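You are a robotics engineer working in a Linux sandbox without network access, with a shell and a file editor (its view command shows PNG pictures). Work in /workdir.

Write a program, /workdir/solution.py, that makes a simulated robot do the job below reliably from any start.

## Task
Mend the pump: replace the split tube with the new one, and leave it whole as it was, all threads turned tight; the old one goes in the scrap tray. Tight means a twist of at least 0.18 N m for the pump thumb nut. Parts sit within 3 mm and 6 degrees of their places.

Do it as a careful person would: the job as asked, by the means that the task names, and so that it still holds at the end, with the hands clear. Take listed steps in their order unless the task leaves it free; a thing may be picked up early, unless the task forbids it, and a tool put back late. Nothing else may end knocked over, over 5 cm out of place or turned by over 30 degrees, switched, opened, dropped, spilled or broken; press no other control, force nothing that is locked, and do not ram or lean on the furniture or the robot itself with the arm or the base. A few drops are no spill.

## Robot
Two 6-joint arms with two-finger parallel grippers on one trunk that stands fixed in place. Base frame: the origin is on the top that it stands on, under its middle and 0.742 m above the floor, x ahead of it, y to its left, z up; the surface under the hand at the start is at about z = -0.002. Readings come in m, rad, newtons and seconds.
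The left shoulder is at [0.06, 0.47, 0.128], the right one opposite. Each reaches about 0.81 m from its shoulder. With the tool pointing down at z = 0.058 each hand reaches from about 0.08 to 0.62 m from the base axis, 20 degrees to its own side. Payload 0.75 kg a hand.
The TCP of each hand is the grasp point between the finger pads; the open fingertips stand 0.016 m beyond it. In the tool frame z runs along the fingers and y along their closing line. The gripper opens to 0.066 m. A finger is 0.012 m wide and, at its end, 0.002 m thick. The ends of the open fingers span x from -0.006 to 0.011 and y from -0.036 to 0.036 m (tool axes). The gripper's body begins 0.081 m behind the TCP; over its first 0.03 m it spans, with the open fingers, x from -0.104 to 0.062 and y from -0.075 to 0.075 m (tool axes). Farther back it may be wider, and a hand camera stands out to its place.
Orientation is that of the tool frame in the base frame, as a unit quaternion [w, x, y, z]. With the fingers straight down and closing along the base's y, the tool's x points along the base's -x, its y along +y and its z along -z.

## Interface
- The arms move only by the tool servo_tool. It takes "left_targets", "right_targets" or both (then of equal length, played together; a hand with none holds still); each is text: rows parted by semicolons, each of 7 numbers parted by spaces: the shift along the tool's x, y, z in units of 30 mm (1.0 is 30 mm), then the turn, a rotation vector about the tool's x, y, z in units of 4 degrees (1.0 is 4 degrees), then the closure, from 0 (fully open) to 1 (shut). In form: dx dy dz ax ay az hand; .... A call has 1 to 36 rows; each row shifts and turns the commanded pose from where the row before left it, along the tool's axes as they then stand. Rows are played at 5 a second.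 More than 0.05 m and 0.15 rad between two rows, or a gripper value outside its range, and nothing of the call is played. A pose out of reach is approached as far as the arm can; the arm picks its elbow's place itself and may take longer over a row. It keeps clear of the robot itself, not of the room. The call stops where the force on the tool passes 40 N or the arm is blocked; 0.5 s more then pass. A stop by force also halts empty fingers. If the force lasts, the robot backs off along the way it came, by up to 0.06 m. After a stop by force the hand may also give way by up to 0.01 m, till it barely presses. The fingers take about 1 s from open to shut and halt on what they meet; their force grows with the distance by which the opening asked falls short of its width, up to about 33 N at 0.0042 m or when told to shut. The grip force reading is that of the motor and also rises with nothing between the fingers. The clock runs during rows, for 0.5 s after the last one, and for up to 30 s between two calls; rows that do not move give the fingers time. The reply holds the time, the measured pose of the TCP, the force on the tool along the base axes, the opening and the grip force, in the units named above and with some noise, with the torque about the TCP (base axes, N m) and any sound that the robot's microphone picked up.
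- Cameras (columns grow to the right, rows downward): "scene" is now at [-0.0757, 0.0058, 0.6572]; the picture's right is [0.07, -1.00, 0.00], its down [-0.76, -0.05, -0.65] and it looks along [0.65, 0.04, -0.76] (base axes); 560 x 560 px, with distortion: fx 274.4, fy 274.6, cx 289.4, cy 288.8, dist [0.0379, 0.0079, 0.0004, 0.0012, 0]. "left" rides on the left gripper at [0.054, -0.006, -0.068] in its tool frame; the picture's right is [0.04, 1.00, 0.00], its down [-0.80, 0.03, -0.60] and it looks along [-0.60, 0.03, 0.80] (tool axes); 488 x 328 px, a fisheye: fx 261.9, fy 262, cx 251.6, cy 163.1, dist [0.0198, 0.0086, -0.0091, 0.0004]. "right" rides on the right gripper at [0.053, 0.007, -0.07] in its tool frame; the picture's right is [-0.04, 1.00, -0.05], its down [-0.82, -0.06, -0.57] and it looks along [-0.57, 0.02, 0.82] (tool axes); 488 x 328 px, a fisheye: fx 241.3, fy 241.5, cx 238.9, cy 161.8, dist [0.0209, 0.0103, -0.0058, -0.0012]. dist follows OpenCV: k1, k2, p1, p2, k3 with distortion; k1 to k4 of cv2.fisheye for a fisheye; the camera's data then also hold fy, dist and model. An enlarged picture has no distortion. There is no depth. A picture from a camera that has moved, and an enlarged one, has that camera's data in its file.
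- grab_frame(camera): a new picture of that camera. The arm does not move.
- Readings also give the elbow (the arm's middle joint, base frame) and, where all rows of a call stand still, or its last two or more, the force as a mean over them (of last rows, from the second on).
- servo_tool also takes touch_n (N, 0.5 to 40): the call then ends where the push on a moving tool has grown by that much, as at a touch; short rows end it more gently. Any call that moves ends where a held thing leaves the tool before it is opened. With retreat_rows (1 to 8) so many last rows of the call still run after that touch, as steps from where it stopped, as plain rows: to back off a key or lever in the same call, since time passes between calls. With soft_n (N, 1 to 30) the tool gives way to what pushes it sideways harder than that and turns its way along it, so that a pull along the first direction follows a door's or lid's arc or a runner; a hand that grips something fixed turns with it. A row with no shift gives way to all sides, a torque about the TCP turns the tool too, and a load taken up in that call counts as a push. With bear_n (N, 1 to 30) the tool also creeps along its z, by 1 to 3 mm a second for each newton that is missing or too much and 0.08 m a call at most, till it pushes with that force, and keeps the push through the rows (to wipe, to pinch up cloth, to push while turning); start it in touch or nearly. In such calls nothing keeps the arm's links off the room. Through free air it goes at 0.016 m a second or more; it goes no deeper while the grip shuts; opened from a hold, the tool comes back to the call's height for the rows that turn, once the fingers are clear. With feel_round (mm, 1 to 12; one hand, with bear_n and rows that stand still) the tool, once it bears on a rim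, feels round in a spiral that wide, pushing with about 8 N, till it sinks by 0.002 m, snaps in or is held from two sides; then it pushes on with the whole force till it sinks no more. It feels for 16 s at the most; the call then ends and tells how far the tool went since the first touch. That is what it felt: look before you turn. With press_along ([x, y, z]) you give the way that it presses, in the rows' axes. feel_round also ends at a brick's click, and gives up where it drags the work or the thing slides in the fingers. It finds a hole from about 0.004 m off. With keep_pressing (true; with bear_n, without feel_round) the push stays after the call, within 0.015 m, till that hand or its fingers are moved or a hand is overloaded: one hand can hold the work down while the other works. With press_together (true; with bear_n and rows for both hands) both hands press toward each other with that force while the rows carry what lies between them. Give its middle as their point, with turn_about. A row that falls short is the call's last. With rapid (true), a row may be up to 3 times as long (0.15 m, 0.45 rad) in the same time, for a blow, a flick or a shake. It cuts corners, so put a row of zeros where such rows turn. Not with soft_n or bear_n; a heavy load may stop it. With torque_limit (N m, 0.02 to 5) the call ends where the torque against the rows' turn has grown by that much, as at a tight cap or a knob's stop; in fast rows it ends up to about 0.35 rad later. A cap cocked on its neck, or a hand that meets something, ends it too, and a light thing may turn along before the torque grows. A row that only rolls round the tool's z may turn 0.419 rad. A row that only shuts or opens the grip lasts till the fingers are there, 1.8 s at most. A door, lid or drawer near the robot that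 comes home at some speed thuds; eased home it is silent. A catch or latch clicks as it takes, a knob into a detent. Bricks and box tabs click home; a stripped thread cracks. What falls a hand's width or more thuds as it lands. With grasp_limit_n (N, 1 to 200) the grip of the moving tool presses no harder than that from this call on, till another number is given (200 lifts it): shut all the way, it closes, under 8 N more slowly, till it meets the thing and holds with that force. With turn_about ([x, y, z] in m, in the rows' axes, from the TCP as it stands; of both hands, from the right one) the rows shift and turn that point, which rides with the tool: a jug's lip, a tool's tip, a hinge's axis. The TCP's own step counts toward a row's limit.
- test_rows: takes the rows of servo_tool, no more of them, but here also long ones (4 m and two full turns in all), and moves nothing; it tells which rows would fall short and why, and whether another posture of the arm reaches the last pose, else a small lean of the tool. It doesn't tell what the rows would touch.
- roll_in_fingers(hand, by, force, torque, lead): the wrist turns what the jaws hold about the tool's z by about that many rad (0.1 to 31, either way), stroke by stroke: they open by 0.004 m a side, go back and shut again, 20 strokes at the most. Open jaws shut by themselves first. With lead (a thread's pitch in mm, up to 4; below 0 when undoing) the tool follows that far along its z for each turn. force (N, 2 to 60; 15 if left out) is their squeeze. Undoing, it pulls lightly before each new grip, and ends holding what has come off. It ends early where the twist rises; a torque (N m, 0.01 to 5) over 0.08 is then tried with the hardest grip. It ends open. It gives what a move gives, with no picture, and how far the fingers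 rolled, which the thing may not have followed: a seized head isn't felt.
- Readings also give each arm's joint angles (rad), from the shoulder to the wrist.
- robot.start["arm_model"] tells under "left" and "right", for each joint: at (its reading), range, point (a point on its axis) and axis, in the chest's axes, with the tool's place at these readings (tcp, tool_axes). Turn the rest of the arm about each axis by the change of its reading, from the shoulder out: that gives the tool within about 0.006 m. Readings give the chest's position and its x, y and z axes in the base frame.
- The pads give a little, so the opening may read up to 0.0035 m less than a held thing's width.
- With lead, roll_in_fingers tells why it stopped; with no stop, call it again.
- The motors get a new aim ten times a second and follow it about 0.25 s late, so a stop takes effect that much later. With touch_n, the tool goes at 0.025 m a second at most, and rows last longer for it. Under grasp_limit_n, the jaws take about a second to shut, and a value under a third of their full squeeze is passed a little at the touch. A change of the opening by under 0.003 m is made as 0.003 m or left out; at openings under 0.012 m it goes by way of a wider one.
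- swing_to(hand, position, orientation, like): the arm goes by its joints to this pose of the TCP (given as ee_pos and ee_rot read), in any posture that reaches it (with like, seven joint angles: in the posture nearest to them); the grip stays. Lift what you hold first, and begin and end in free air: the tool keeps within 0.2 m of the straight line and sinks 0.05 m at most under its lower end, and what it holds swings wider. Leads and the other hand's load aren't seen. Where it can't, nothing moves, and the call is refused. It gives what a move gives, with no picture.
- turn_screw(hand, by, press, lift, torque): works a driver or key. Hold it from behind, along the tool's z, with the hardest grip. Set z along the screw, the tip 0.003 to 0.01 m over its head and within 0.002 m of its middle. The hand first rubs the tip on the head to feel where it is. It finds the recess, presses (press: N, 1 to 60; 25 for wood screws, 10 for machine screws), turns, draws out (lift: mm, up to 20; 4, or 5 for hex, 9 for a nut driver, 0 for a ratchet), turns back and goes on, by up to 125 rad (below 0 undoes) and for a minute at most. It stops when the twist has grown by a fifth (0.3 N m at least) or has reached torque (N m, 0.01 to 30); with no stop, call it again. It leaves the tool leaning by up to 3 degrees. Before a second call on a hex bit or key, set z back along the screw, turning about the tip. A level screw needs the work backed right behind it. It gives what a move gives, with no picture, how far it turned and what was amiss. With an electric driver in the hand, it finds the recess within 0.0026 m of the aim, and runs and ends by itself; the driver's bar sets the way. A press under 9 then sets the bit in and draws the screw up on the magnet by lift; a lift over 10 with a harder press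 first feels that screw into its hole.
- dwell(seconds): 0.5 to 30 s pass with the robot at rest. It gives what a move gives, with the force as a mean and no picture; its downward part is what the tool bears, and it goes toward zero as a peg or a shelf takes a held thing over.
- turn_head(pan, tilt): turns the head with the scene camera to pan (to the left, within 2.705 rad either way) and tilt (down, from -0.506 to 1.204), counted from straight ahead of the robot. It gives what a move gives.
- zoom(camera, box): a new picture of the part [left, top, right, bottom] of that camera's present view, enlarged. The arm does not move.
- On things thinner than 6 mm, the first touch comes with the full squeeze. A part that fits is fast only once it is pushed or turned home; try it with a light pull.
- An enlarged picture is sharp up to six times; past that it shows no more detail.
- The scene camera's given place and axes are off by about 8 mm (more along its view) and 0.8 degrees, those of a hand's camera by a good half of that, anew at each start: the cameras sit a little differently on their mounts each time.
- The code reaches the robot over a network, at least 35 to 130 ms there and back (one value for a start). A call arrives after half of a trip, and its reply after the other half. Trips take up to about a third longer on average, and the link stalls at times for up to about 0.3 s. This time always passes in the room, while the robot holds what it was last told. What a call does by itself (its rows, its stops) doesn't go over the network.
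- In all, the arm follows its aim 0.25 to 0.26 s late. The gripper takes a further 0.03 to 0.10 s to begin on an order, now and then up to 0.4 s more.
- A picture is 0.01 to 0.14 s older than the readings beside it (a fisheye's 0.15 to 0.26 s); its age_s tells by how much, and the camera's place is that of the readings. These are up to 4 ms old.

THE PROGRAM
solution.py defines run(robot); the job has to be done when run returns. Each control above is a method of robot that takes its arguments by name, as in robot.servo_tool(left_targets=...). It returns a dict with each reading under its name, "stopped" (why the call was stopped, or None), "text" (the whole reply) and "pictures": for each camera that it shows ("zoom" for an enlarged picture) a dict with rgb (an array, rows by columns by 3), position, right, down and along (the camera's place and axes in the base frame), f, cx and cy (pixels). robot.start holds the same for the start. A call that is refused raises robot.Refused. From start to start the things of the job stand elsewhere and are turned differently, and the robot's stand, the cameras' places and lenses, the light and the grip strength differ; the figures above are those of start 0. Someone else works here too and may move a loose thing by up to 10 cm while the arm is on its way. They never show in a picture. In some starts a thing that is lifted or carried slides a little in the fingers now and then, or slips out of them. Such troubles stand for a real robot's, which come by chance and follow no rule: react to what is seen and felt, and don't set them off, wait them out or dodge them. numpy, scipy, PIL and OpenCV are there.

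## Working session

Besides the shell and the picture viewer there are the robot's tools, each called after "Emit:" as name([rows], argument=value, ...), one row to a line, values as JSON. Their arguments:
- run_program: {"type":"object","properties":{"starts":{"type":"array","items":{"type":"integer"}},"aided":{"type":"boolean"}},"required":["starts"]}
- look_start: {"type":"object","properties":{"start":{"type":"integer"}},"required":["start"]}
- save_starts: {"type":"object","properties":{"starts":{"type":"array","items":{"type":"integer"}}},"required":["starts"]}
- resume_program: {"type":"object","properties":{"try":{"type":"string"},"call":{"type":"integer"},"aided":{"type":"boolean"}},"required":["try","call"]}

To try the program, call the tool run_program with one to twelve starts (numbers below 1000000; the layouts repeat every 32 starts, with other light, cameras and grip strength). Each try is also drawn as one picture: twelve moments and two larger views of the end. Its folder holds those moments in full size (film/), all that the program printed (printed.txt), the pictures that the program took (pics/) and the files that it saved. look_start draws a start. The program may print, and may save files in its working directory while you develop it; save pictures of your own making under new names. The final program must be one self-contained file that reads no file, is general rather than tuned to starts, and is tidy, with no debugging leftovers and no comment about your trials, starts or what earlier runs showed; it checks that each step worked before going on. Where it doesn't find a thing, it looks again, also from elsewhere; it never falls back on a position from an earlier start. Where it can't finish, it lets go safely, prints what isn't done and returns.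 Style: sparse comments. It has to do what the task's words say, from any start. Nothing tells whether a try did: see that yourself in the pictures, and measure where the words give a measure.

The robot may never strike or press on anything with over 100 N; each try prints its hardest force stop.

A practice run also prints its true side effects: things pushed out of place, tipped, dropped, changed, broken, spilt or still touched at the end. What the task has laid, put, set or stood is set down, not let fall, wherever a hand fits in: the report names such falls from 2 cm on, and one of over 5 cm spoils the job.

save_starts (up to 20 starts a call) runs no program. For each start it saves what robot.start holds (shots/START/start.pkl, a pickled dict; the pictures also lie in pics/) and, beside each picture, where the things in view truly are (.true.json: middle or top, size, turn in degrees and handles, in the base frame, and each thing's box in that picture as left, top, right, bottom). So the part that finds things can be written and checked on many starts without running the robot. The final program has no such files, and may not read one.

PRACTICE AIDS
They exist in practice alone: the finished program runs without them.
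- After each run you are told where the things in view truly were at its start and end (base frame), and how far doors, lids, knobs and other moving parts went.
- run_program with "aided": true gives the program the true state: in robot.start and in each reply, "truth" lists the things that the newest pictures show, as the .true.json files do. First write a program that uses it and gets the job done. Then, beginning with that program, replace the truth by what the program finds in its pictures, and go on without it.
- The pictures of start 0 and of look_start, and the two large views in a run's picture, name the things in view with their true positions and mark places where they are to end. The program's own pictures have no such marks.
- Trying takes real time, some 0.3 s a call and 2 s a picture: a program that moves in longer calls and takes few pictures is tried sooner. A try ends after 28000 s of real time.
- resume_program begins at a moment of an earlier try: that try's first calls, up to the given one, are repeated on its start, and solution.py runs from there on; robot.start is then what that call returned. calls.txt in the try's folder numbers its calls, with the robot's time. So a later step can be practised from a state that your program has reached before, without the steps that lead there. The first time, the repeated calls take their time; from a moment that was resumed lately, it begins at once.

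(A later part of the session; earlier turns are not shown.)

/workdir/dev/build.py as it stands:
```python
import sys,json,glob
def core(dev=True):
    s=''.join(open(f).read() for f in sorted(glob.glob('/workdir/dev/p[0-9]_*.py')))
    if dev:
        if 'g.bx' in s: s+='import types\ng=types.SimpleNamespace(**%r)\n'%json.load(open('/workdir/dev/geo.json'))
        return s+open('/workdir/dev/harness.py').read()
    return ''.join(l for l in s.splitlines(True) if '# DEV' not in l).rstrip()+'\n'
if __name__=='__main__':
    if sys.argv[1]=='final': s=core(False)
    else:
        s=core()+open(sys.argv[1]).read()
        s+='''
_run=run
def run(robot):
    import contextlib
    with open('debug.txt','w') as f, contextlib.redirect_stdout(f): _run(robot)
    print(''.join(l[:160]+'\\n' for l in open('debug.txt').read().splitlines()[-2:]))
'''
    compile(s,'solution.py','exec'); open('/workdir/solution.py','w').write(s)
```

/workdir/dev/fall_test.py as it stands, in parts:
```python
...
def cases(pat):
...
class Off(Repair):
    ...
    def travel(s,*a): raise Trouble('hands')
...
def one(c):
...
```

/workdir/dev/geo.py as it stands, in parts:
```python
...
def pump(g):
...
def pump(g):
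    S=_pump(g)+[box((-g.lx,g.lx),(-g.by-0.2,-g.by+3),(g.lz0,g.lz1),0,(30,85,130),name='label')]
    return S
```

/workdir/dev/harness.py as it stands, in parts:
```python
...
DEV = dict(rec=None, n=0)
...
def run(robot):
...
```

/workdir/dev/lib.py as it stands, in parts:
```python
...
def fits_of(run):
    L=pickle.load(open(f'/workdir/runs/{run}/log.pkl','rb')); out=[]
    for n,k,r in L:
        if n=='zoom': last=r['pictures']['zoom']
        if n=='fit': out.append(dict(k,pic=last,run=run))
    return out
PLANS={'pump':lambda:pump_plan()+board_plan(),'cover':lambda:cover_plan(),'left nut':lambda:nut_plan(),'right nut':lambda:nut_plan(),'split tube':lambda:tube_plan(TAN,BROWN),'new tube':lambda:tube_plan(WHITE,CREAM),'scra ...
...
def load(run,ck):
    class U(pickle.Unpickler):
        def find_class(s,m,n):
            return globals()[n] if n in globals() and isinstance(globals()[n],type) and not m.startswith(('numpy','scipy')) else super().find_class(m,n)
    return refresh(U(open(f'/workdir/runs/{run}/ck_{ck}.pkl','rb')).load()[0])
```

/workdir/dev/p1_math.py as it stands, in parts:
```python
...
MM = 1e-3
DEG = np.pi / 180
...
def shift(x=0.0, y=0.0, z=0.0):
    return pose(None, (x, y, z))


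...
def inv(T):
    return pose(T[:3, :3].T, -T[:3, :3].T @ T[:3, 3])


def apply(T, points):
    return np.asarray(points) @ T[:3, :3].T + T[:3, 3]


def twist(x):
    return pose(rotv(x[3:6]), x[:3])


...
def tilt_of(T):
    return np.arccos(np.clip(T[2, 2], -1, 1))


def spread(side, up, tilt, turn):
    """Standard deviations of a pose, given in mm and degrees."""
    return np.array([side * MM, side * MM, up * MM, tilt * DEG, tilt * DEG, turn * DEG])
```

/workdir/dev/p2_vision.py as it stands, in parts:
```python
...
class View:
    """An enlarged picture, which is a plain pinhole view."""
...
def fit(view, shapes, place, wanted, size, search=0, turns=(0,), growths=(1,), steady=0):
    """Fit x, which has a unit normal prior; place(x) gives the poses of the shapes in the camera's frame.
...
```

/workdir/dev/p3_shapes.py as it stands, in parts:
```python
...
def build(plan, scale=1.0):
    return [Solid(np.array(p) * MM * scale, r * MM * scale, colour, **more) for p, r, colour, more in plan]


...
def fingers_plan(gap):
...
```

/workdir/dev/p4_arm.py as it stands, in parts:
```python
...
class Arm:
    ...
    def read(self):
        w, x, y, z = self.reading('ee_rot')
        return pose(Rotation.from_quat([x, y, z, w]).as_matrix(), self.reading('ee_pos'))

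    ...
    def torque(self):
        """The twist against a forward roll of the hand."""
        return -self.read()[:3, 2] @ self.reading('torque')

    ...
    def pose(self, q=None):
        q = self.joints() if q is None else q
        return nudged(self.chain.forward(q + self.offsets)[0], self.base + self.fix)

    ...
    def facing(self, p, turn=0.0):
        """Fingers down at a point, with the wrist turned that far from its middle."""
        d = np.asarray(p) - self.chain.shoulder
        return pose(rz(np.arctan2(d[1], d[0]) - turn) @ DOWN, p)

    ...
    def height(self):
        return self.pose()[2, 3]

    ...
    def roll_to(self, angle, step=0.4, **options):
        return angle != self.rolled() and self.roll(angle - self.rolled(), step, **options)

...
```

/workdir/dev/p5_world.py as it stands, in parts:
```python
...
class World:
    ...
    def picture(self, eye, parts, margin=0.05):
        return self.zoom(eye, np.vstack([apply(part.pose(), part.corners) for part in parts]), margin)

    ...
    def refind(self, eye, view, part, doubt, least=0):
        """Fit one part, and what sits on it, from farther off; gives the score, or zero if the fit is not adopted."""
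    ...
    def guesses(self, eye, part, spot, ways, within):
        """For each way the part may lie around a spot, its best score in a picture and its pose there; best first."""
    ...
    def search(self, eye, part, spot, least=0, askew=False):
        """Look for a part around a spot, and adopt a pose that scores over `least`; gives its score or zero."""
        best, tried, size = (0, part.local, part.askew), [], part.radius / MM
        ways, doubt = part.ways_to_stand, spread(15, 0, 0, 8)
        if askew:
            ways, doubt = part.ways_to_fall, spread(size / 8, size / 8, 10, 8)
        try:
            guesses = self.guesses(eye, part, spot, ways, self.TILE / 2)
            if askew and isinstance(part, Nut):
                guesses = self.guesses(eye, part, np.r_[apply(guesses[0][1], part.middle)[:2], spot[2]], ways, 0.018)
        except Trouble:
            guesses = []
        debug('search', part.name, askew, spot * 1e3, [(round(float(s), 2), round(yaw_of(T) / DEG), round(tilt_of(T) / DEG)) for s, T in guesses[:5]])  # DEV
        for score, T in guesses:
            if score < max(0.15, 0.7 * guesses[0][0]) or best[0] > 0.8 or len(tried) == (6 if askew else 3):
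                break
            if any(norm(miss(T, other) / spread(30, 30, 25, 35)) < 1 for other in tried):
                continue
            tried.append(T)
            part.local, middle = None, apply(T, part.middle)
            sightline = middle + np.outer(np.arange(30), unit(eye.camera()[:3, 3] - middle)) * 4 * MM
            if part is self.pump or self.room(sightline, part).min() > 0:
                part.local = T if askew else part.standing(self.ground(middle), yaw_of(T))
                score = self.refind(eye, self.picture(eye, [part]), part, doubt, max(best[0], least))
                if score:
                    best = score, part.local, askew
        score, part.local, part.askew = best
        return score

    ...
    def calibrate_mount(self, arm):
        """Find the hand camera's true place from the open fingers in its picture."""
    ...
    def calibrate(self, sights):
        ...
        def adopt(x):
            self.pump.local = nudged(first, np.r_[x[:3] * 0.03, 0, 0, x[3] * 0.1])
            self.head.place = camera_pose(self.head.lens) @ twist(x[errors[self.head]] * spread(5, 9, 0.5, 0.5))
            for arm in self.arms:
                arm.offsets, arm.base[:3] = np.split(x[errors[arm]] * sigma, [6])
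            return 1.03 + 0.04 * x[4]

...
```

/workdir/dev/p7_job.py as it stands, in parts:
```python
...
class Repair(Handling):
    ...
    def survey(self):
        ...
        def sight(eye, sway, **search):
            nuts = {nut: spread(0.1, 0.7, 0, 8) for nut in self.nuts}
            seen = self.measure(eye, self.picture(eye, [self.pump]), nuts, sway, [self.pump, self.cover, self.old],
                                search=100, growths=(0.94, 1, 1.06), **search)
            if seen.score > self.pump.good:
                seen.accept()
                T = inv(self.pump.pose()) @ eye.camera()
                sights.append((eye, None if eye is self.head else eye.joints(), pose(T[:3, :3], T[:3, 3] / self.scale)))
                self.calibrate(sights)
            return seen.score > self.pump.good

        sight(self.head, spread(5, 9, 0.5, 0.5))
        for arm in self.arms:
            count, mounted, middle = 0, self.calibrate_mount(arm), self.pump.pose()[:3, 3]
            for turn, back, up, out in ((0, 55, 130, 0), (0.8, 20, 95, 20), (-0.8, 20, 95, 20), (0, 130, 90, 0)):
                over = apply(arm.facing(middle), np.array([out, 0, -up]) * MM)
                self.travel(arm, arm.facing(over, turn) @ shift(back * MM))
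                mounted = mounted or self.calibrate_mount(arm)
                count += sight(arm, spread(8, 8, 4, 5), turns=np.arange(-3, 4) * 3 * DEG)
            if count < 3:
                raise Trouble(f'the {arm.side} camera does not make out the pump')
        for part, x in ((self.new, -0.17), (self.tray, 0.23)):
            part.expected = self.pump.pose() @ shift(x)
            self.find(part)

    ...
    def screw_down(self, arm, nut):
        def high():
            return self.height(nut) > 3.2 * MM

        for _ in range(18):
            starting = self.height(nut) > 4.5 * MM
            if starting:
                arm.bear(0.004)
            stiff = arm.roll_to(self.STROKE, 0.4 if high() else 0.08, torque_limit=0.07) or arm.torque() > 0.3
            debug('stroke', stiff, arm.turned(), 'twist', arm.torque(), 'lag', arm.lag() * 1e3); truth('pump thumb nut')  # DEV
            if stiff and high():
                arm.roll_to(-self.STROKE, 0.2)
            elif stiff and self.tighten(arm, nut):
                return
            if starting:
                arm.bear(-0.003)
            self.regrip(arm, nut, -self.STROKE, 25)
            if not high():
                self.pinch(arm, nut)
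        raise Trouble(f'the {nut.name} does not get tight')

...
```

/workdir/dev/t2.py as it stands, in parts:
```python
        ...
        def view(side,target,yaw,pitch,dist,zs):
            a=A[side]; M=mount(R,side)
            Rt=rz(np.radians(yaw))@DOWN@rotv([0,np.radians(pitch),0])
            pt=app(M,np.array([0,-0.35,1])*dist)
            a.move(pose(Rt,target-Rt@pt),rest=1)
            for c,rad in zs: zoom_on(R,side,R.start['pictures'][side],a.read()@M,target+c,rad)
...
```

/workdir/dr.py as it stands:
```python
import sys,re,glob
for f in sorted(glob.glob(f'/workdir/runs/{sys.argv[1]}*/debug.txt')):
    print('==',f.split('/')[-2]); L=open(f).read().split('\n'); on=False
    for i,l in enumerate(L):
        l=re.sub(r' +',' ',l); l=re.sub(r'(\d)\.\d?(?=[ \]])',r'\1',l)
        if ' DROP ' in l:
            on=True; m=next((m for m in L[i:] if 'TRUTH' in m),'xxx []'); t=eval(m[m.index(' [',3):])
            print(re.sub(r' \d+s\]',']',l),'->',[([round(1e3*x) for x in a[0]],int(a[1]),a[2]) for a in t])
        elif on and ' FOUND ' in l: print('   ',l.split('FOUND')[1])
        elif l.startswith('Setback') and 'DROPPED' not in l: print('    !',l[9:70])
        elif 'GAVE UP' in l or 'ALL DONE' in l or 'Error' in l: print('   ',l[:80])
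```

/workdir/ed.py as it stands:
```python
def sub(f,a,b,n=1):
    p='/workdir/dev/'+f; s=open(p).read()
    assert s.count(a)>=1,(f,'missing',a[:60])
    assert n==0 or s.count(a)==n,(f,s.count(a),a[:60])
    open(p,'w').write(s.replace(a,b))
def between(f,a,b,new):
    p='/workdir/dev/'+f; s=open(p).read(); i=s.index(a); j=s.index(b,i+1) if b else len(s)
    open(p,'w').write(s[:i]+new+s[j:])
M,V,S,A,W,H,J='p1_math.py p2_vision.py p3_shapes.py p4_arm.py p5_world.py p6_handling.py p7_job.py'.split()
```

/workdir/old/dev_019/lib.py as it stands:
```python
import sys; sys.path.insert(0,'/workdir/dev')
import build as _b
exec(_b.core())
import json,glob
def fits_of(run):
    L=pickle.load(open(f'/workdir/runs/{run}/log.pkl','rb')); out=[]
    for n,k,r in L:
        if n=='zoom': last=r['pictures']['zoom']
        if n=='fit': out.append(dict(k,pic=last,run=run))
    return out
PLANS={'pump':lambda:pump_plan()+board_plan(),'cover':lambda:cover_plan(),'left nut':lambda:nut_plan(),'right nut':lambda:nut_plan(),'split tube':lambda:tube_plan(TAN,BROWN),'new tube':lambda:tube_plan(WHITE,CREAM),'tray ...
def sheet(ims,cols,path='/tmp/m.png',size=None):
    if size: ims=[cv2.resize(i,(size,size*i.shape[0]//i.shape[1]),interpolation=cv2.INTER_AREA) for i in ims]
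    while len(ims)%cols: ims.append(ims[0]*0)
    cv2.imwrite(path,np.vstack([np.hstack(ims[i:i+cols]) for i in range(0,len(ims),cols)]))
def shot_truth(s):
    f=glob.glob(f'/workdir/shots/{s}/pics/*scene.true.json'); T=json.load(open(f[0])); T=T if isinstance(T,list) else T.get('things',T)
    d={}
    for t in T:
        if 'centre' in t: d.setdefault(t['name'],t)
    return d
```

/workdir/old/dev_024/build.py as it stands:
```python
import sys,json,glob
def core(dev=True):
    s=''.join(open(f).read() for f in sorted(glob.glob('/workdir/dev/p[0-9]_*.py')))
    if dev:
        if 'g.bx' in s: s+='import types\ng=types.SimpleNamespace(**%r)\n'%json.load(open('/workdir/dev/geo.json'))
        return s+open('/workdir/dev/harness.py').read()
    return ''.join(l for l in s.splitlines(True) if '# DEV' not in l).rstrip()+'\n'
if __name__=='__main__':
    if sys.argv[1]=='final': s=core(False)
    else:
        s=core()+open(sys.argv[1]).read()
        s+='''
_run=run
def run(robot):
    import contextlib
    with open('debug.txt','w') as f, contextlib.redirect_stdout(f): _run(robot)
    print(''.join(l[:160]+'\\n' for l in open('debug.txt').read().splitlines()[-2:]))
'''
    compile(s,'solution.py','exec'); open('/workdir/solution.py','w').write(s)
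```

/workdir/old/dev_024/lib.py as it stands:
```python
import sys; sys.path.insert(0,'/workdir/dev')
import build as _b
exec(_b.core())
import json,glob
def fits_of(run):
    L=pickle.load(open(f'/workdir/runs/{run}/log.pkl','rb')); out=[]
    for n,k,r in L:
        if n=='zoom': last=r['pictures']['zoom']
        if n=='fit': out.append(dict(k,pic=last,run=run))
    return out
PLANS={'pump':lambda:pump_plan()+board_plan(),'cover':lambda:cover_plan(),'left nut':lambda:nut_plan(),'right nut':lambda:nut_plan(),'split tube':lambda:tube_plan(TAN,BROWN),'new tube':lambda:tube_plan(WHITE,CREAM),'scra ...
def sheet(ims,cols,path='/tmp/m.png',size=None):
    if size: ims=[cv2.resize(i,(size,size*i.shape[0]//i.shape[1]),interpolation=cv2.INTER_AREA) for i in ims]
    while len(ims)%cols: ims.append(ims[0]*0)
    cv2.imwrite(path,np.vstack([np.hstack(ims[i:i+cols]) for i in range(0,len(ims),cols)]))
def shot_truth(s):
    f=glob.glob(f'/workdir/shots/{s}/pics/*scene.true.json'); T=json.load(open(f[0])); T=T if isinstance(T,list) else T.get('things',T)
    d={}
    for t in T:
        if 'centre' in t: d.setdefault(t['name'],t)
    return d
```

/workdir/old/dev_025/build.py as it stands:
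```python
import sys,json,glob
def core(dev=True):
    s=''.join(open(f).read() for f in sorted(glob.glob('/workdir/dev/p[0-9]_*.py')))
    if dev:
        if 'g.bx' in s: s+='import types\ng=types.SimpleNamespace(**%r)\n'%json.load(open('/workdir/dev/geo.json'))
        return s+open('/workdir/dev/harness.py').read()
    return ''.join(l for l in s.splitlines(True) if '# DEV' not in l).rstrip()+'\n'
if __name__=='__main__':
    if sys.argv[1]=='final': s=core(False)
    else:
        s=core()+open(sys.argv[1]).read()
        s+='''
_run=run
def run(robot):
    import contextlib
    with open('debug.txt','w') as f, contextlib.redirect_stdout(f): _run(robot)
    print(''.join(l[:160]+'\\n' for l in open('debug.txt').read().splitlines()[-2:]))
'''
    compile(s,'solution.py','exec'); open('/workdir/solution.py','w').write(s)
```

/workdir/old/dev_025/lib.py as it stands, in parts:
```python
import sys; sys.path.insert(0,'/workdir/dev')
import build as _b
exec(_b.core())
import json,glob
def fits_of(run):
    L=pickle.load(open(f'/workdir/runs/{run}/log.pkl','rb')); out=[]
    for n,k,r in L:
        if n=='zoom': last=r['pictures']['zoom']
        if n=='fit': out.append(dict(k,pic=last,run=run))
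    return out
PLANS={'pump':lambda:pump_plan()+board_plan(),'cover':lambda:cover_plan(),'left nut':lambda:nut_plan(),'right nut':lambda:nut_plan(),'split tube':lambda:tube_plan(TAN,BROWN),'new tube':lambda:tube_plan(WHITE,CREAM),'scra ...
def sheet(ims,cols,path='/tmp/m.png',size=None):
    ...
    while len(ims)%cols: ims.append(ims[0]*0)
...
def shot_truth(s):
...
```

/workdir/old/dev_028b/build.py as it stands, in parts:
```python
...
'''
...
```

```bash
cd /workdir; export OMP_NUM_THREADS=1; python3 - <<'E'
import glob,re
H=[];N=[]
for f in sorted(glob.glob('runs/02[3459]_*/debug.txt')):
    h=None; hs=[]
    for l in open(f):
        if 'STEP' in l: h=None; hs=[]; done=False
        m=re.search(r'regrip .* height (\S+)',l)
        if m: h=float(m.group(1))
        if ' stroke ' in l and h is not None and not done:
            if 'stroke True' in l and h<3: H.append(round(h,1)); done=True
            else: N.append(h)
import numpy as np
print(sorted(H)); print([(t,round((np.array(N)<t).sum()/len(H),2)) for t in (1,1.2,1.4,1.6,2,3.2)])
E
cat > /tmp/a.py <<'E'
import sys; sys.argv=['x']; __name__='y'
exec(open('/workdir/dev/fall_test.py').read())
def debug(*a): pass
C=[c for c in cases('028') if c[4]]
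for k in (19,18,8):
    one(C[k]); A=sorted(DEV['all'],key=lambda a:-a[0])
    print(k,[(round(float(s),2),round(np.arccos((e.view.told@p[e.shape[0]])[2,2])/DEG)) for s,e,p in A[:14]])
E
python3 /tmp/a.py
```

```text
[-0.8, -0.5, -0.5, -0.2, -0.2, -0.2, -0.1, -0.1, -0.1, -0.1, -0.1, -0.1, 0.0, 0.0, 0.0, 0.0, 0.0, 0.1, 0.1, 0.1, 0.1, 0.2, 0.2, 0.2, 0.2, 0.2, 0.2, 0.2, 0.2, 0.2, 0.3, 0.3, 0.3, 0.3, 0.3, 0.3, 0.3, 0.3, 0.3, 0.4, 0.5, 0.5, 0.5, 0.6, 0.6, 0.6, 0.6, 0.6, 0.6, 0.6, 0.6, 0.6, 0.6, 0.7, 0.7, 0.7, 0.7, 0.7, 0.8, 0.8, 0.8, 0.8, 0.9, 0.9, 1.0, 1.1, 1.1, 1.2, 1.2, 1.3, 1.8]
[(1, np.float64(0.32)), (1.2, np.float64(0.55)), (1.4, np.float64(0.66)), (1.6, np.float64(0.93)), (2, np.float64(1.35)), (3.2, np.float64(2.65))]
19 [(0.92, 180), (0.92, 180), (0.91, 1), (0.91, 0), (0.9, 0), (0.87, 1), (0.54, 29), (0.54, 72), (0.54, 29), (0.45, 41), (0.39, 34), (0.39, 28), (0.39, 66), (0.38, 20)]
18 [(0.97, 0), (0.96, 0), (0.95, 0), (0.94, 0), (0.67, 78), (0.56, 35), (0.5, 35), (0.49, 64), (0.48, 33), (0.48, 36), (0.47, 61), (0.42, 59), (0.42, 56), (0.41, 58)]
8 [(0.78, 0), (0.76, 2), (0.76, 0), (0.72, 3), (0.55, 36), (0.53, 143), (0.53, 142), (0.5, 35), (0.49, 143), (0.49, 21), (0.36, 38), (0.35, 147), (0.33, 27), (0.33, 86)]
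```

```bash
cd /workdir; export OMP_NUM_THREADS=1; cat > /tmp/e.py <<'E'
from ed import *
sub(W,"if score < max(0.15, 0.7 * guesses[0][0]) or best[0] > 0.8 or len(tried) == (6 if askew else 3):",
      "if score < max(0.15, 0.7 * guesses[0][0]) or len(tried) >= (6 if askew else 1 if best[0] > 0.8 else 3):")
sub(W,"""                score = self.refind(eye, self.picture(eye, [part]), part, doubt, max(best[0], least))
                if score:
                    best = score, part.local, askew
""","""                # A nut on its head also passes for one that stands, but not the other way round.
                bonus = 0.1 * (tilt_of(T) > 165 * DEG)
                score = self.refind(eye, self.picture(eye, [part]), part, doubt, max(best[0], least) - bonus)
                if score:
                    best = score + bonus, part.local, askew
""")
sub(W,"np.r_[x[:3] * 0.03, 0, 0, x[3] * 0.1]","np.r_[x[:3], 0, 0, x[3]] * spread(30, 6, 0, 6)")
sub(J,"""            stiff = arm.roll_to(self.STROKE, 0.4 if high() else 0.08, torque_limit=0.07) or arm.torque() > 0.3
""","""            pace = 0.4 if high() else 0.08 if self.height(nut) > 1.4 * MM else 0.03
            stiff = arm.roll_to(self.STROKE, pace, torque_limit=0.07) or arm.torque() > 0.3
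""")
E
PYTHONPATH=. python3 /tmp/e.py
python3 - <<'E'
import glob,re
import numpy as np
A=[]
for f in sorted(glob.glob('runs/02[34589]_*/debug.txt')):
    S=[];first={}
    for l in open(f):
        if 'STEP' in l: break
        m=re.search(r'fit \d+ (left|right) (\S+) cam \[([^\]]*)\]',l)
        if m: S.append(float(m.group(2))); first.setdefault(m.group(1),[float(v) for v in m.group(3).split()])
    A+=list(first.values())
    if S and min(S)<0.55: print(f[5:-10],S)
A=np.array(A); print(len(A),A.std(0).round(1),np.abs(A).max(0))
E
```

```text
029_start131 [0.34, 0.16, 0.72, 0.62, 0.63, 0.76, 0.76, 0.63, 0.72, 0.76, 0.76, 0.72]
86 [7.3 6.6 6.3 1.9 2.3 2.8] [18.8 19.3 19.5  6.4  7.2  9.1]
```

```bash
cd /workdir; export OMP_NUM_THREADS=1; cat > /tmp/a.py <<'E'
exec(open('/workdir/dev/lib.py').read())
from multiprocessing import Pool
def one(run):
    F=fits_of(run); rng=np.random.default_rng(int(run[-3:])); out=[]
    for side in ('left','right'):
        f=[f for f in F if f['eye']==side and min(f['scores'].values())>.6][0]; view=View(f['pic'])
        shapes=[build(PLANS[n](),f['scale']) for n in f['names']]+[build(fingers_plan(g)) for g in f['gaps']]; n=len(f['names'])
        C=view.told; piv=pose(C[:3,:3].T,[0,0,.087])
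        for k in range(6):
            d=rng.normal(size=6)*spread(12,10,3,4); sw=spread(8,8,4,5)
            def run_fit(x0,gr=(0.94,1,1.06)):
                pl=lambda x:[piv@twist(d+(x+x0)*sw)@inv(piv)@T for T in f['poses'][:n]]+f['poses'][n:]
                try: x,e=fit(view,shapes,pl,range(n),6,search=100,growths=gr,turns=np.arange(-3,4)*3*DEG)
                except Trouble: return x0,0
                return x+x0,e.score()
            x,a=run_fit(np.zeros(6)); b=c=a
            if a<.6: b=run_fit(x)[1]
            c=run_fit(np.zeros(6),(0.88,0.94,1,1.06,1.12))[1]
            out.append((a,b,c))
    return out
R=np.array(sum(Pool(2).map(one,[f.split('/')[-1] for f in glob.glob('/workdir/runs/029*')],1),[]))
np.set_printoptions(precision=2); print(len(R),(R>.58).mean(0),((R>.42)&(R<.58)).mean(0))
E
time python3 /tmp/a.py
```

```text
144 [0.97 1.   0.99] [0. 0. 0.]
real	0m49.495s
user	1m33.458s
sys	0m1.236s
```

```bash
cd /workdir; export OMP_NUM_THREADS=1; cat > /tmp/e.py <<'E'
from ed import *
sub(J,"search=100, growths=(0.94, 1, 1.06), **search)","search=100, growths=(0.88, 0.94, 1, 1.06, 1.12), **search)")
sub(J,"""            count, mounted, middle = 0, self.calibrate_mount(arm), self.pump.pose()[:3, 3]
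            for turn, back, up, out in ((0, 55, 130, 0), (0.8, 20, 95, 20), (-0.8, 20, 95, 20), (0, 130, 90, 0)):
                over = apply(arm.facing(middle), np.array([out, 0, -up]) * MM)
                self.travel(arm, arm.facing(over, turn) @ shift(back * MM))
                mounted = mounted or self.calibrate_mount(arm)
                count += sight(arm, spread(8, 8, 4, 5), turns=np.arange(-3, 4) * 3 * DEG)
            if count < 3:
""","""            mounted = self.calibrate_mount(arm)
            posts = [(0, 55, 130, 0), (0.8, 20, 95, 20), (-0.8, 20, 95, 20), (0, 130, 90, 0)]
            for _ in range(2):
                for post in posts.copy():
                    turn, back, up, out = post
                    over = apply(arm.facing(self.pump.pose()[:3, 3]), np.array([out, 0, -up]) * MM)
                    self.travel(arm, arm.facing(over, turn) @ shift(back * MM))
                    mounted = mounted or self.calibrate_mount(arm)
                    if sight(arm, spread(8, 8, 4, 5), turns=np.arange(-3, 4) * 3 * DEG):
                        posts.remove(post)
            if len(posts) > 1:
""")
E
PYTHONPATH=. python3 /tmp/e.py; python3 dev/fall_test.py 028 19 18 8 9; cat mk.sh; cat dev/t14.py; grep "CHECKPOINT trouble\|DROP " runs/028_start97/debug.txt | cut -c1-80 | tail -12
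```

```text
19 97 right nut: True err [-2.  2.  4.] yaw -117/18 tilt 180/180 scores [0.92, 0.92, 0.91, 0.9] cpu 17
18 97 left nut: False err [-0.  2.  4.] yaw 71/26 tilt 0/0 scores [0.97, 0.96, 0.95, 0.94] cpu 17
8 104 left nut: False err [ 3. -1.  6.] yaw 126/-159 tilt 0/0 scores [0.78, 0.76, 0.76, 0.72] cpu 16
9 104 right nut: True err [0. 0. 5.] yaw 108/-89 tilt 56/57 scores [0.8, 0.77, 0.48, 0.44] cpu 15
#!/bin/bash
# mk.sh run ck first last [trial] : build a resume program with the checkpoint embedded
python3 - "$@" <<'P'
import sys,base64,subprocess,re
run,ck,a,b=sys.argv[1:5]; t=sys.argv[5] if len(sys.argv)>5 else 'dev/t11.py'
data=open(f'/workdir/runs/{run}/ck_{ck}.pkl','rb').read()
open('/tmp/trial.py','w').write(f'import base64\nCK=base64.b64decode({base64.b64encode(data)!r})\nFIRST,LAST={a},{b}\n'+open(t).read())
subprocess.run(['python3','dev/build.py','/tmp/trial.py'])
print([l for l in open(f'/workdir/runs/{run}/debug.txt') if l.replace(' ','_').strip().endswith('CHECKPOINT_'+ck)])
P
def trial(R):
    w=restore(CK); step,part,_=w.steps()[FIRST]; n=[0]
    def s2(p):
        n[0]+=1
        if n[0]==1: raise Trouble('resumed')
        step(p)
    tiles=World.tiles; World.tiles=lambda s,n:tiles(s,n)[:3]
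    ok=w.persist(s2,part)
    for k,(step,part,_) in list(enumerate(w.steps()))[FIRST+1:LAST]:
        if ok: debug('STEP',step.__name__,part.name); ok=w.persist(step,part); checkpoint(w,f's{k+1}')
    w.persist(w.let_go); debug('ALL DONE' if ok else 'GAVE UP')
[464 688s] DROP cover at [ 1.2 -4.8 41.3]
[468 694s] CHECKPOINT trouble468
[479 708s] CHECKPOINT trouble479
[557 803s] DROP left nut at [-52.2   2.9  57.3]
[561 809s] CHECKPOINT trouble561
[710 1092s] DROP right nut at [90.8 -5.9 55.5]
[714 1097s] CHECKPOINT trouble714
[837 1412s] CHECKPOINT trouble837
[873 1470s] CHECKPOINT trouble873
[907 1524s] CHECKPOINT trouble907
[945 1576s] CHECKPOINT trouble945
[977 1625s] CHECKPOINT trouble977
```

```bash
cd /workdir; ./mk.sh 028_start97 trouble714 7 8 dev/t14.py
```

```text
['[714 1097s] CHECKPOINT trouble714\n']
```

Emit:
resume_program(try="028_start97", call=714, aided=true)

```text
start 97: the program ran to its end; ended at 1514 s after 195 calls; force stops 0; side effects: none; picture: runs/030_start97/film.png
truly, at the start (base frame, m): pump rotor middle [0.316, 0.015, 0.067], turned -96.0 degrees; new tube middle [0.41, 0.138, 0.023], turned 27.0 degrees; pump cover middle [0.311, 0.016, 0.087], turned -96.0 degrees; pump thumb nut middle [0.318, 0.067, 0.089], turned -96.0 degrees; pump thumb nut middle [0.306, -0.036, 0.09], turned -5.0 degrees; split tube middle [0.295, 0.017, 0.074], turned -96.0 degrees; scrap tray top [0.299, -0.236, 0.012], turned 79.0 degrees; detergent pump middle [0.312, 0.016, 0.052], turned -96.0 degrees; scrap tray middle [0.299, -0.236, 0.02], turned 79.0 degrees; detergent pump board middle [0.33, 0.013, 0.008], turned -96.0 degrees; detergent pump leaflet middle [0.581, -0.022, 0.129], turned -96.0 degrees
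truly, at the end (base frame, m): pump rotor middle [0.316, 0.015, 0.067], turned -97.0 degrees; new tube middle [0.295, 0.017, 0.074], turned -97.0 degrees; pump cover middle [0.312, 0.015, 0.087], turned -97.0 degrees; pump thumb nut middle [0.318, 0.067, 0.089], turned -127.0 degrees; pump thumb nut middle [0.305, -0.036, 0.089], turned -12.0 degrees; split tube middle [0.302, -0.231, 0.027], turned -101.0 degrees; scrap tray top [0.298, -0.237, 0.012], turned 80.0 degrees; scrap tray middle [0.298, -0.237, 0.02], turned 80.0 degrees; detergent pump middle [0.312, 0.015, 0.052], turned -97.0 degrees; detergent pump board middle [0.33, 0.013, 0.008], turned -96.0 degrees
[909 1514s] ALL DONE
[909 1514s] real time 698 cpu 36
```

```bash
cd /workdir; grep "plan\|took\|touched\|Setback\|seated\|tighten\|stroke\|came down" runs/030_start97/debug.txt | sed 's/  */ /g' | cut -c1-130; python3 - <<'E'
import pickle
L=[x for x in pickle.load(open('runs/030_start97/log.pkl','rb')) if x[0]!='fit']; last=None
for i,(n,k,r) in enumerate(L):
    t=[t for t in r.get('truth',[]) if t['name']=='pump thumb nut' and 'centre' in t and t['centre'][1]<.05]
    if t and (last is None or abs(t[0]['tilt']-last)>5): last=t[0]['tilt']; print(714+i,t[0]['centre'],last)
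E
```

```text
Setback: resumed.
[736 1101s] plan right nut right cost 10.117 grasp 52 to [ 320. -105. 27.9]
[742 1131s] came down [ 1.8 -0.2 -0.1 -0.7 0.5 -0.1]
[744 1134s] took right nut 0.025 32.900 [ 1.3 -0.2 -0.3 -0.6 0.7 -0.2]
[755 1155s] touched right nut [-2.8 5. -1. ]
[779 1178s] plan right nut right cost 1.841 grasp 9 to [302.9 -33.5 84.4]
[785 1202s] came down [-0.2 -0.2 -0.1 -0.3 0.6 -0.5]
[786 1204s] took right nut 0.024 33.100 [ 1. 0.6 0.6 -0.1 0.3 -0.4]
[815 1235s] stroke False 2.800 twist 0.102 lag 3.403
[825 1256s] stroke False 2.799 twist 0.154 lag -0.103
[834 1276s] stroke False 2.793 twist 0.106 lag 0.255
[843 1297s] stroke False 2.795 twist 0.144 lag -9.936
[851 1329s] stroke False 2.800 twist 0.092 lag -8.938
[861 1362s] stroke False 2.801 twist 0.109 lag -5.579
[875 1422s] stroke False 2.792 twist 0.166 lag -2.335
[885 1478s] stroke True 2.146 twist -0.332 lag 0.000
[894 1494s] tighten 0.442
[902 1505s] tighten 0.444
[907 1509s] seated right nut [ 0.2 -0. 0.3 0.1 -0.7 100.8]
714 [0.326, -0.104, 0.015] 180
748 [0.322, -0.1, 0.056] 106
757 [0.336, -0.118, 0.015] 0
```

```bash
cd /workdir; sed -i 's/^SEED=0/SEED=1/' dev/t13.py; python3 dev/build.py dev/t13.py
```

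```text
(no output)
```

Emit:
run_program(starts=[160,162,163,165,166,169,170,173], aided=true)

```text
start 160: the program ran to its end; ended at 502 s after 320 calls; force stops 0; side effects: none; picture: runs/031_start160/film.png
truly, at the start (base frame, m): pump rotor middle [0.316, 0.022, 0.068], turned -77.0 degrees; new tube middle [0.317, 0.197, 0.024], turned -75.0 degrees; pump cover middle [0.312, 0.021, 0.088], turned -77.0 degrees; pump thumb nut middle [0.3, 0.071, 0.09], turned -77.0 degrees; pump thumb nut middle [0.324, -0.03, 0.091], turned 3.0 degrees; split tube middle [0.296, 0.017, 0.075], turned -77.0 degrees; scrap tray top [0.396, -0.193, 0.013], turned 95.0 degrees; detergent pump middle [0.312, 0.021, 0.053], turned -77.0 degrees; scrap tray middle [0.396, -0.193, 0.021], turned 95.0 degrees; detergent pump board middle [0.33, 0.025, 0.009], turned -77.0 degrees; detergent pump leaflet middle [0.597, 0.033, 0.13], turned -77.0 degrees
truly, at the end (base frame, m): pump rotor middle [0.316, 0.022, 0.068], turned -77.0 degrees; new tube middle [0.317, 0.197, 0.024], turned -75.0 degrees; pump cover middle [0.12, 0.127, 0.007], turned -77.0 degrees; pump thumb nut middle [0.241, 0.114, 0.016], turned -2.0 degrees; pump thumb nut middle [0.198, -0.063, 0.005], turned 118.0 degrees; split tube middle [0.327, -0.052, 0.072], turned -98.0 degrees; scrap tray top [0.396, -0.193, 0.013], turned 95.0 degrees; scrap tray middle [0.396, -0.193, 0.021], turned 95.0 degrees; detergent pump middle [0.311, 0.021, 0.053], turned -77.0 degrees; detergent pump board middle [0.33, 0.025, 0.009], turned -77.0 degrees; detergent pump leaflet middle [0.597, 0.033, 0.13], turned -77.0 degrees
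RuntimeError: NOT FOUND split tube
[320 502s] real time 687 cpu 45

start 162: the program ran to its end; ended at 1287 s after 824 calls; force stops 0; side effects: none; picture: runs/031_start162/film.png
truly, at the start (base frame, m): pump rotor middle [0.235, -0.031, 0.07], turned -81.0 degrees; new tube middle [0.227, 0.175, 0.024], turned 52.0 degrees; pump cover middle [0.23, -0.031, 0.09], turned -81.0 degrees; pump thumb nut middle [0.223, 0.022, 0.092], turned -81.0 degrees; pump thumb nut middle [0.239, -0.084, 0.093], turned 107.0 degrees; split tube middle [0.214, -0.034, 0.077], turned -81.0 degrees; scrap tray top [0.288, -0.286, 0.013], turned 108.0 degrees; detergent pump leaflet middle [0.507, 0.002, 0.13], turned -84.0 degrees; detergent pump middle [0.231, -0.031, 0.055], turned -81.0 degrees; scrap tray middle [0.288, -0.286, 0.021], turned 108.0 degrees; detergent pump board middle [0.25, -0.028, 0.009], turned -81.0 degrees
truly, at the end (base frame, m): pump rotor middle [0.235, -0.029, 0.07], turned -80.0 degrees; new tube middle [0.214, -0.033, 0.077], turned -82.0 degrees; pump cover middle [0.231, -0.029, 0.09], turned -82.0 degrees; pump thumb nut middle [0.223, 0.023, 0.092], turned 142.0 degrees; pump thumb nut middle [0.25, -0.084, 0.099], turned 92.0 degrees; split tube middle [0.292, -0.283, 0.028], turned -162.0 degrees; scrap tray top [0.289, -0.285, 0.013], turned 108.0 degrees; scrap tray middle [0.289, -0.285, 0.021], turned 108.0 degrees; detergent pump middle [0.231, -0.03, 0.055], turned -82.0 degrees; detergent pump board middle [0.25, -0.027, 0.009], turned -81.0 degrees; detergent pump leaflet middle [0.507, 0.002, 0.13], turned -84.0 degrees
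[824 1287s] GAVE UP
[824 1287s] real time 1892 cpu 201

start 163: the program ran to its end; ended at 660 s after 462 calls; force stops 1, the hardest at 40 N; side effects: none; picture: runs/031_start163/film.png
truly, at the start (base frame, m): pump rotor middle [0.312, -0.037, 0.07], turned -83.0 degrees; new tube middle [0.311, 0.107, 0.025], turned -171.0 degrees; pump cover middle [0.307, -0.037, 0.091], turned -83.0 degrees; pump thumb nut middle [0.301, 0.016, 0.093], turned -83.0 degrees; pump thumb nut middle [0.314, -0.09, 0.093], turned -83.0 degrees; split tube middle [0.29, -0.04, 0.077], turned -83.0 degrees; scrap tray top [0.356, -0.28, 0.013], turned 3.0 degrees; detergent pump middle [0.307, -0.037, 0.055], turned -83.0 degrees; detergent pump board middle [0.326, -0.035, 0.009], turned -83.0 degrees; scrap tray middle [0.356, -0.28, 0.022], turned 3.0 degrees; detergent pump leaflet middle [0.583, 0.096, 0.131], turned -85.0 degrees
truly, at the end (base frame, m): pump rotor middle [0.312, -0.037, 0.07], turned -82.0 degrees; new tube middle [0.291, -0.041, 0.077], turned -82.0 degrees; pump cover middle [0.425, -0.018, 0.023], turned -87.0 degrees; pump thumb nut middle [0.227, 0.06, 0.017], turned 23.0 degrees; pump thumb nut middle [0.349, -0.144, 0.017], turned 38.0 degrees; split tube middle [0.357, -0.276, 0.029], turned -176.0 degrees; scrap tray top [0.356, -0.28, 0.013], turned 3.0 degrees; scrap tray middle [0.356, -0.28, 0.022], turned 3.0 degrees; detergent pump middle [0.308, -0.038, 0.055], turned -82.0 degrees; detergent pump board middle [0.327, -0.035, 0.009], turned -83.0 degrees; detergent pump leaflet middle [0.583, 0.096, 0.131], turned -85.0 degrees
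RuntimeError: NOT FOUND cover
[462 660s] real time 949 cpu 52

start 165: the program ran to its end; ended at 464 s after 307 calls; force stops 0; side effects: none; picture: runs/031_start165/film.png
truly, at the start (base frame, m): pump rotor middle [0.329, -0.031, 0.064], turned -81.0 degrees; new tube middle [0.28, 0.175, 0.019], turned 22.0 degrees; pump cover middle [0.325, -0.032, 0.084], turned -81.0 degrees; pump thumb nut middle [0.316, 0.02, 0.086], turned 43.0 degrees; pump thumb nut middle [0.334, -0.083, 0.087], turned 62.0 degrees; split tube middle [0.308, -0.034, 0.071], turned -81.0 degrees; scrap tray top [0.378, -0.26, 0.008], turned -163.0 degrees; detergent pump middle [0.325, -0.032, 0.049], turned -81.0 degrees; scrap tray middle [0.378, -0.26, 0.017], turned -163.0 degrees; detergent pump board middle [0.343, -0.029, 0.004], turned -81.0 degrees; detergent pump leaflet middle [0.59, 0.075, 0.126], turned -80.0 degrees
truly, at the end (base frame, m): pump rotor middle [0.329, -0.032, 0.064], turned -81.0 degrees; new tube middle [0.28, 0.175, 0.019], turned 22.0 degrees; pump cover middle [0.173, -0.104, 0.003], turned -80.0 degrees; pump thumb nut middle [0.351, 0.089, 0.011], turned 100.0 degrees; pump thumb nut middle [0.308, -0.146, 0.011], turned -140.0 degrees; split tube middle [0.329, -0.106, 0.069], turned -101.0 degrees; scrap tray top [0.378, -0.26, 0.008], turned -163.0 degrees; detergent pump middle [0.325, -0.032, 0.049], turned -81.0 degrees; detergent pump board middle [0.343, -0.029, 0.004], turned -81.0 degrees; scrap tray middle [0.378, -0.26, 0.017], turned -163.0 degrees; detergent pump leaflet middle [0.59, 0.075, 0.126], turned -80.0 degrees
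RuntimeError: NOT FOUND split tube
[307 463s] real time 672 cpu 44

start 166: the program ran to its end; ended at 418 s after 246 calls; force stops 0; side effects: none; picture: runs/031_start166/film.png
truly, at the start (base frame, m): pump rotor middle [0.222, -0.003, 0.07], turned -85.0 degrees; new tube middle [0.201, 0.223, 0.025], turned -61.0 degrees; pump cover middle [0.217, -0.004, 0.09], turned -85.0 degrees; pump thumb nut middle [0.213, 0.049, 0.092], turned -85.0 degrees; pump thumb nut middle [0.222, -0.056, 0.092], turned -85.0 degrees; split tube middle [0.201, -0.005, 0.077], turned -85.0 degrees; scrap tray top [0.248, -0.248, 0.013], turned 95.0 degrees; detergent pump leaflet middle [0.512, -0.057, 0.131], turned -86.0 degrees; detergent pump middle [0.218, -0.004, 0.055], turned -85.0 degrees; scrap tray middle [0.248, -0.248, 0.022], turned 95.0 degrees; detergent pump board middle [0.237, -0.002, 0.009], turned -85.0 degrees
truly, at the end (base frame, m): pump rotor middle [0.222, -0.003, 0.07], turned -85.0 degrees; new tube middle [0.201, 0.223, 0.025], turned -61.0 degrees; pump cover middle [0.198, -0.024, 0.107], turned -83.0 degrees; pump thumb nut middle [0.197, 0.1, 0.017], turned -10.0 degrees; pump thumb nut middle [0.21, -0.119, 0.017], turned 20.0 degrees; split tube middle [0.201, -0.005, 0.077], turned -85.0 degrees; scrap tray top [0.248, -0.248, 0.013], turned 95.0 degrees; scrap tray middle [0.248, -0.248, 0.022], turned 95.0 degrees; detergent pump middle [0.218, -0.003, 0.055], turned -85.0 degrees; detergent pump board middle [0.237, -0.002, 0.009], turned -85.0 degrees; detergent pump leaflet middle [0.512, -0.057, 0.131], turned -86.0 degrees
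RuntimeError: NOT FOUND cover
[246 418s] real time 617 cpu 36

start 169: the program ran to its end; ended at 1263 s after 730 calls; force stops 0; side effects: pump tube old was dropped, not set down; picture: runs/031_start169/film.png
truly, at the start (base frame, m): pump rotor middle [0.321, -0.04, 0.073], turned -77.0 degrees; new tube middle [0.307, 0.19, 0.027], turned -76.0 degrees; pump cover middle [0.316, -0.041, 0.094], turned -77.0 degrees; pump thumb nut middle [0.305, 0.012, 0.096], turned -2.0 degrees; pump thumb nut middle [0.328, -0.094, 0.096], turned -77.0 degrees; split tube middle [0.3, -0.045, 0.08], turned -77.0 degrees; scrap tray top [0.374, -0.299, 0.015], turned 113.0 degrees; detergent pump middle [0.317, -0.041, 0.058], turned -77.0 degrees; detergent pump leaflet middle [0.563, 0.088, 0.132], turned -79.0 degrees; detergent pump board middle [0.336, -0.037, 0.011], turned -77.0 degrees; scrap tray middle [0.374, -0.299, 0.024], turned 113.0 degrees
truly, at the end (base frame, m): pump rotor middle [0.321, -0.04, 0.073], turned -78.0 degrees; new tube middle [0.3, -0.044, 0.08], turned -78.0 degrees; pump cover middle [0.316, -0.041, 0.094], turned -77.0 degrees; pump thumb nut middle [0.306, 0.012, 0.096], turned 114.0 degrees; pump thumb nut middle [0.328, -0.094, 0.096], turned 22.0 degrees; split tube middle [0.371, -0.293, 0.031], turned -155.0 degrees; scrap tray top [0.374, -0.3, 0.015], turned 113.0 degrees; scrap tray middle [0.374, -0.3, 0.024], turned 113.0 degrees; detergent pump middle [0.317, -0.041, 0.058], turned -78.0 degrees; detergent pump board middle [0.336, -0.037, 0.011], turned -77.0 degrees; detergent pump leaflet middle [0.563, 0.088, 0.132], turned -79.0 degrees
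[730 1263s] ALL DONE
[730 1263s] real time 1886 cpu 93

start 170: the program ran to its end; ended at 1518 s after 828 calls; force stops 1, the hardest at 40 N; side effects: none; picture: runs/031_start170/film.png
truly, at the start (base frame, m): pump rotor middle [0.296, -0.089, 0.066], turned -99.0 degrees; new tube middle [0.36, 0.061, 0.022], turned 164.0 degrees; pump cover middle [0.292, -0.088, 0.086], turned -99.0 degrees; pump thumb nut middle [0.301, -0.037, 0.088], turned -99.0 degrees; pump thumb nut middle [0.284, -0.14, 0.088], turned -99.0 degrees; split tube middle [0.276, -0.086, 0.073], turned -99.0 degrees; scrap tray top [0.268, -0.317, 0.011], turned 75.0 degrees; detergent pump middle [0.292, -0.088, 0.051], turned -99.0 degrees; scrap tray middle [0.268, -0.317, 0.019], turned 75.0 degrees; detergent pump board middle [0.31, -0.091, 0.007], turned -99.0 degrees; detergent pump leaflet middle [0.581, -0.057, 0.128], turned -100.0 degrees
truly, at the end (base frame, m): pump rotor middle [0.295, -0.089, 0.066], turned -100.0 degrees; new tube middle [0.275, -0.086, 0.073], turned -100.0 degrees; pump cover middle [0.292, -0.088, 0.086], turned -100.0 degrees; pump thumb nut middle [0.3, -0.037, 0.088], turned 97.0 degrees; pump thumb nut middle [0.282, -0.139, 0.088], turned 119.0 degrees; split tube middle [0.273, -0.32, 0.026], turned -103.0 degrees; scrap tray top [0.265, -0.321, 0.011], turned 77.0 degrees; scrap tray middle [0.265, -0.321, 0.019], turned 77.0 degrees; detergent pump middle [0.291, -0.088, 0.051], turned -100.0 degrees; detergent pump board middle [0.31, -0.091, 0.007], turned -99.0 degrees; detergent pump leaflet middle [0.581, -0.057, 0.128], turned -100.0 degrees
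[828 1518s] ALL DONE
[828 1518s] real time 2416 cpu 125

start 173: the program ran to its end; ended at 1698 s after 981 calls; force stops 0; side effects: none; picture: runs/031_start173/film.png
truly, at the start (base frame, m): pump rotor middle [0.327, 0.041, 0.069], turned -87.0 degrees; new tube middle [0.416, 0.202, 0.021], turned 2.0 degrees; pump cover middle [0.322, 0.041, 0.09], turned -87.0 degrees; pump thumb nut middle [0.319, 0.096, 0.092], turned -87.0 degrees; pump thumb nut middle [0.325, -0.015, 0.092], turned -87.0 degrees; split tube middle [0.304, 0.04, 0.076], turned -87.0 degrees; scrap tray top [0.324, -0.222, 0.01], turned 88.0 degrees; detergent pump middle [0.322, 0.041, 0.053], turned -87.0 degrees; scrap tray middle [0.324, -0.222, 0.018], turned 88.0 degrees; detergent pump board middle [0.342, 0.042, 0.006], turned -87.0 degrees; detergent pump leaflet middle [0.606, 0.022, 0.126], turned -83.0 degrees
truly, at the end (base frame, m): pump rotor middle [0.327, 0.04, 0.069], turned -92.0 degrees; new tube middle [0.305, 0.039, 0.076], turned -88.0 degrees; pump cover middle [0.322, 0.039, 0.09], turned -88.0 degrees; pump thumb nut middle [0.32, 0.095, 0.092], turned -70.0 degrees; pump thumb nut middle [0.325, -0.015, 0.092], turned -142.0 degrees; split tube middle [0.328, -0.219, 0.025], turned -92.0 degrees; scrap tray top [0.324, -0.223, 0.01], turned 88.0 degrees; scrap tray middle [0.324, -0.223, 0.018], turned 88.0 degrees; detergent pump middle [0.322, 0.04, 0.053], turned -88.0 degrees; detergent pump board middle [0.342, 0.041, 0.006], turned -87.0 degrees
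[981 1698s] ALL DONE
[981 1698s] real time 2592 cpu 88
```

```bash
cd /workdir; python3 dr.py 031
```

```text
== 031_start160
[226] DROP cover at [-1 -0 39 ] -> [([311, 22, 88], -77, 0)]
[277] DROP split tube at [55 15 52] -> [([327, -52, 72], -98, 45)]
     '+p.name)
     split tube
== 031_start162
[205] DROP cover at [ 53 -82 55] -> [([123, -105, 19], -83, 14)]
     cover True [ 127 -105 26] yaw -83 tilt 13
    ! the split tube is not where it was.
     split tube True [214 -34 91] yaw -73 tilt 15
[295] DROP split tube at [123 16 63] -> [([218, -155, 29], -98, 9)]
     split tube True [ 220 -154 29] yaw -98 tilt 8
[357] DROP new tube at [-196 17 60] -> [([225, 145, 24], 23, 0)]
     new tube False [224 142 28] yaw 24 tilt 0
[428] DROP cover at [ 116 -166 51] -> [([83, -174, 7], -80, 0)]
     cover False [ 87 -174 10] yaw -80 tilt 0
[489] DROP left nut at [-70 -9 61] -> [([210, 63, 16], -109, 180), ([219, -150, 16], -161, 0)]
     left nut True [211 61 19] yaw 177 tilt 179
     left nut False [217 92 19] yaw 2 tilt 0
    ! the left nut is not where it was.
     left nut False [267 92 19] yaw -3 tilt 0
[714] DROP right nut at [52 3 42 ] -> [([223, 23, 92], 142, 0), ([250, -84, 99], 92, 90)]
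     right nut True [253 -84 98] yaw 106 tilt 28
    ! the right nut is not where it was.
     right nut True [253 -84 98] yaw 107 tilt 28
    ! the right nut is not where it was.
     right nut True [253 -84 98] yaw 107 tilt 28
    ! the right nut is not where it was.
     right nut True [253 -84 98] yaw 106 tilt 28
    ! the right nut is not where it was.
     right nut True [253 -84 98] yaw 106 tilt 28
    ! the right nut is not where it was.
    [824 1287s] GAVE UP
== 031_start163
[208] DROP cover at [ 36 -78 54] -> [([188, -101, 16], -91, 8)]
     cover False [ 194 -103 12] yaw -93 tilt 0
    ! the right arm stopped: stopped in row 1 (right hand): the for
     cover False [ 199 -106 12] yaw -92 tilt 0
[296] DROP split tube at [260 16 -18] -> [([356, -276, 29], -176, 0)]
     split tube False [ 357 -278 33] yaw -177 tilt 0
[322] DROP new tube at [-119 20 56] -> [([306, 105, 25], -166, 0)]
     new tube False [311 100 29] yaw -166 tilt 0
[420] DROP cover at [ 0 4 45] -> [([425, -18, 23], -87, 9)]
     '+p.name)
     cover
== 031_start165
[211] DROP cover at [ 43 -160 -32] -> [([173, -103, 3], -79, 0)]
     cover False [ 174 -105 7] yaw -79 tilt 0
[261] DROP split tube at [67 11 54] -> [([329, -106, 69], -101, 45)]
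     '+p.name)
     split tube
== 031_start166
[209] DROP cover at [ 20 -21 53] -> [([198, -24, 107], -83, 13)]
     '+p.name)
     cover
== 031_start169
[206] DROP cover at [ 42 -166 -37] -> [([162, -120, 10], -76, 0)]
     cover True [ 159 -121 12] yaw -76 tilt 1
[259] DROP split tube at [281 4 56] -> [([371, -293, 31], -155, 0)]
     split tube False [ 366 -291 36] yaw -155 tilt 0
[295] DROP new tube at [ 0 2 47 ] -> [([301, -44, 98], -77, 3)]
[371] DROP cover at [-0 0 46 ] -> [([316, -42, 94], -78, 0)]
[445] DROP left nut at [-74 3 62] -> [([279, 131, 18], 124, 0), ([327, -147, 18], 118, 0)]
     left nut False [276 129 24] yaw 109 tilt 0
[596] DROP right nut at [61 2 60] -> [([306, 12, 96], 114, 0), ([351, -169, 18], 62, 0)]
     right nut False [ 347 -169 24] yaw 47 tilt 0
    [730 1263s] ALL DONE
== 031_start170
[211] DROP cover at [ 83 -160 -52] -> [([121, -147, 5], -99, 0)]
     cover False [ 117 -152 8] yaw -99 tilt 0
[269] DROP split tube at [229 35 -44] -> [([275, -318, 26], -105, 0)]
     split tube False [ 268 -323 29] yaw -105 tilt 0
    ! the new tube is not where it was.
     new tube False [299 113 25] yaw -172 tilt 0
[313] DROP new tube at [-183 -19 59] -> [([298, 117, 22], -168, 0)]
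     new tube False [296 107 25] yaw -168 tilt 0
[393] DROP cover at [ 32 -54 56] -> [([152, -166, 13], -88, 8)]
     cover False [ 150 -173 8] yaw -88 tilt 0
[463] DROP left nut at [-53 -1 50] -> [([264, -33, 88], -177, 180), ([299, -201, 14], 37, 0)]
     left nut True [262 -40 90] yaw -13 tilt 179
     left nut False [234 40 17 ] yaw 92 tilt 0
[658] DROP right nut at [91 15 59] -> [([301, -37, 88], 97, 0), ([291, -180, 14], 17, 0)]
     right nut False [ 289 -188 17 ] yaw 91 tilt 0
    ! the right arm stopped: stopped in row 3 (right hand): the for
     right nut False [ 290 -187 17 ] yaw 91 tilt 0
    [828 1518s] ALL DONE
== 031_start173
[247] DROP cover at [ 1 1 42] -> [([321, 41, 90], -88, 0)]
[308] DROP split tube at [260 13 -37] -> [([328, -219, 25], -92, 0)]
     split tube False [ 331 -216 32] yaw -92 tilt 0
[334] DROP new tube at [-164 94 48] -> [([405, 189, 21], -4, 0)]
     new tube False [407 188 28] yaw -4 tilt 0
[592] DROP cover at [ -91 -173 17] -> [([145, 120, 4], -88, 0)]
     cover False [149 118 10 ] yaw -87 tilt 0
[659] DROP left nut at [-53 0 51] -> [([320, 95, 99], -15, 0), ([332, -74, 13], 4, 0)]
[787] DROP right nut at [54 1 62] -> [([320, 96, 92], -70, 0), ([327, -15, 101], -49, 22)]
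     right nut True [334 -13 101] yaw 89 tilt 21
    [981 1698s] ALL DONE
```

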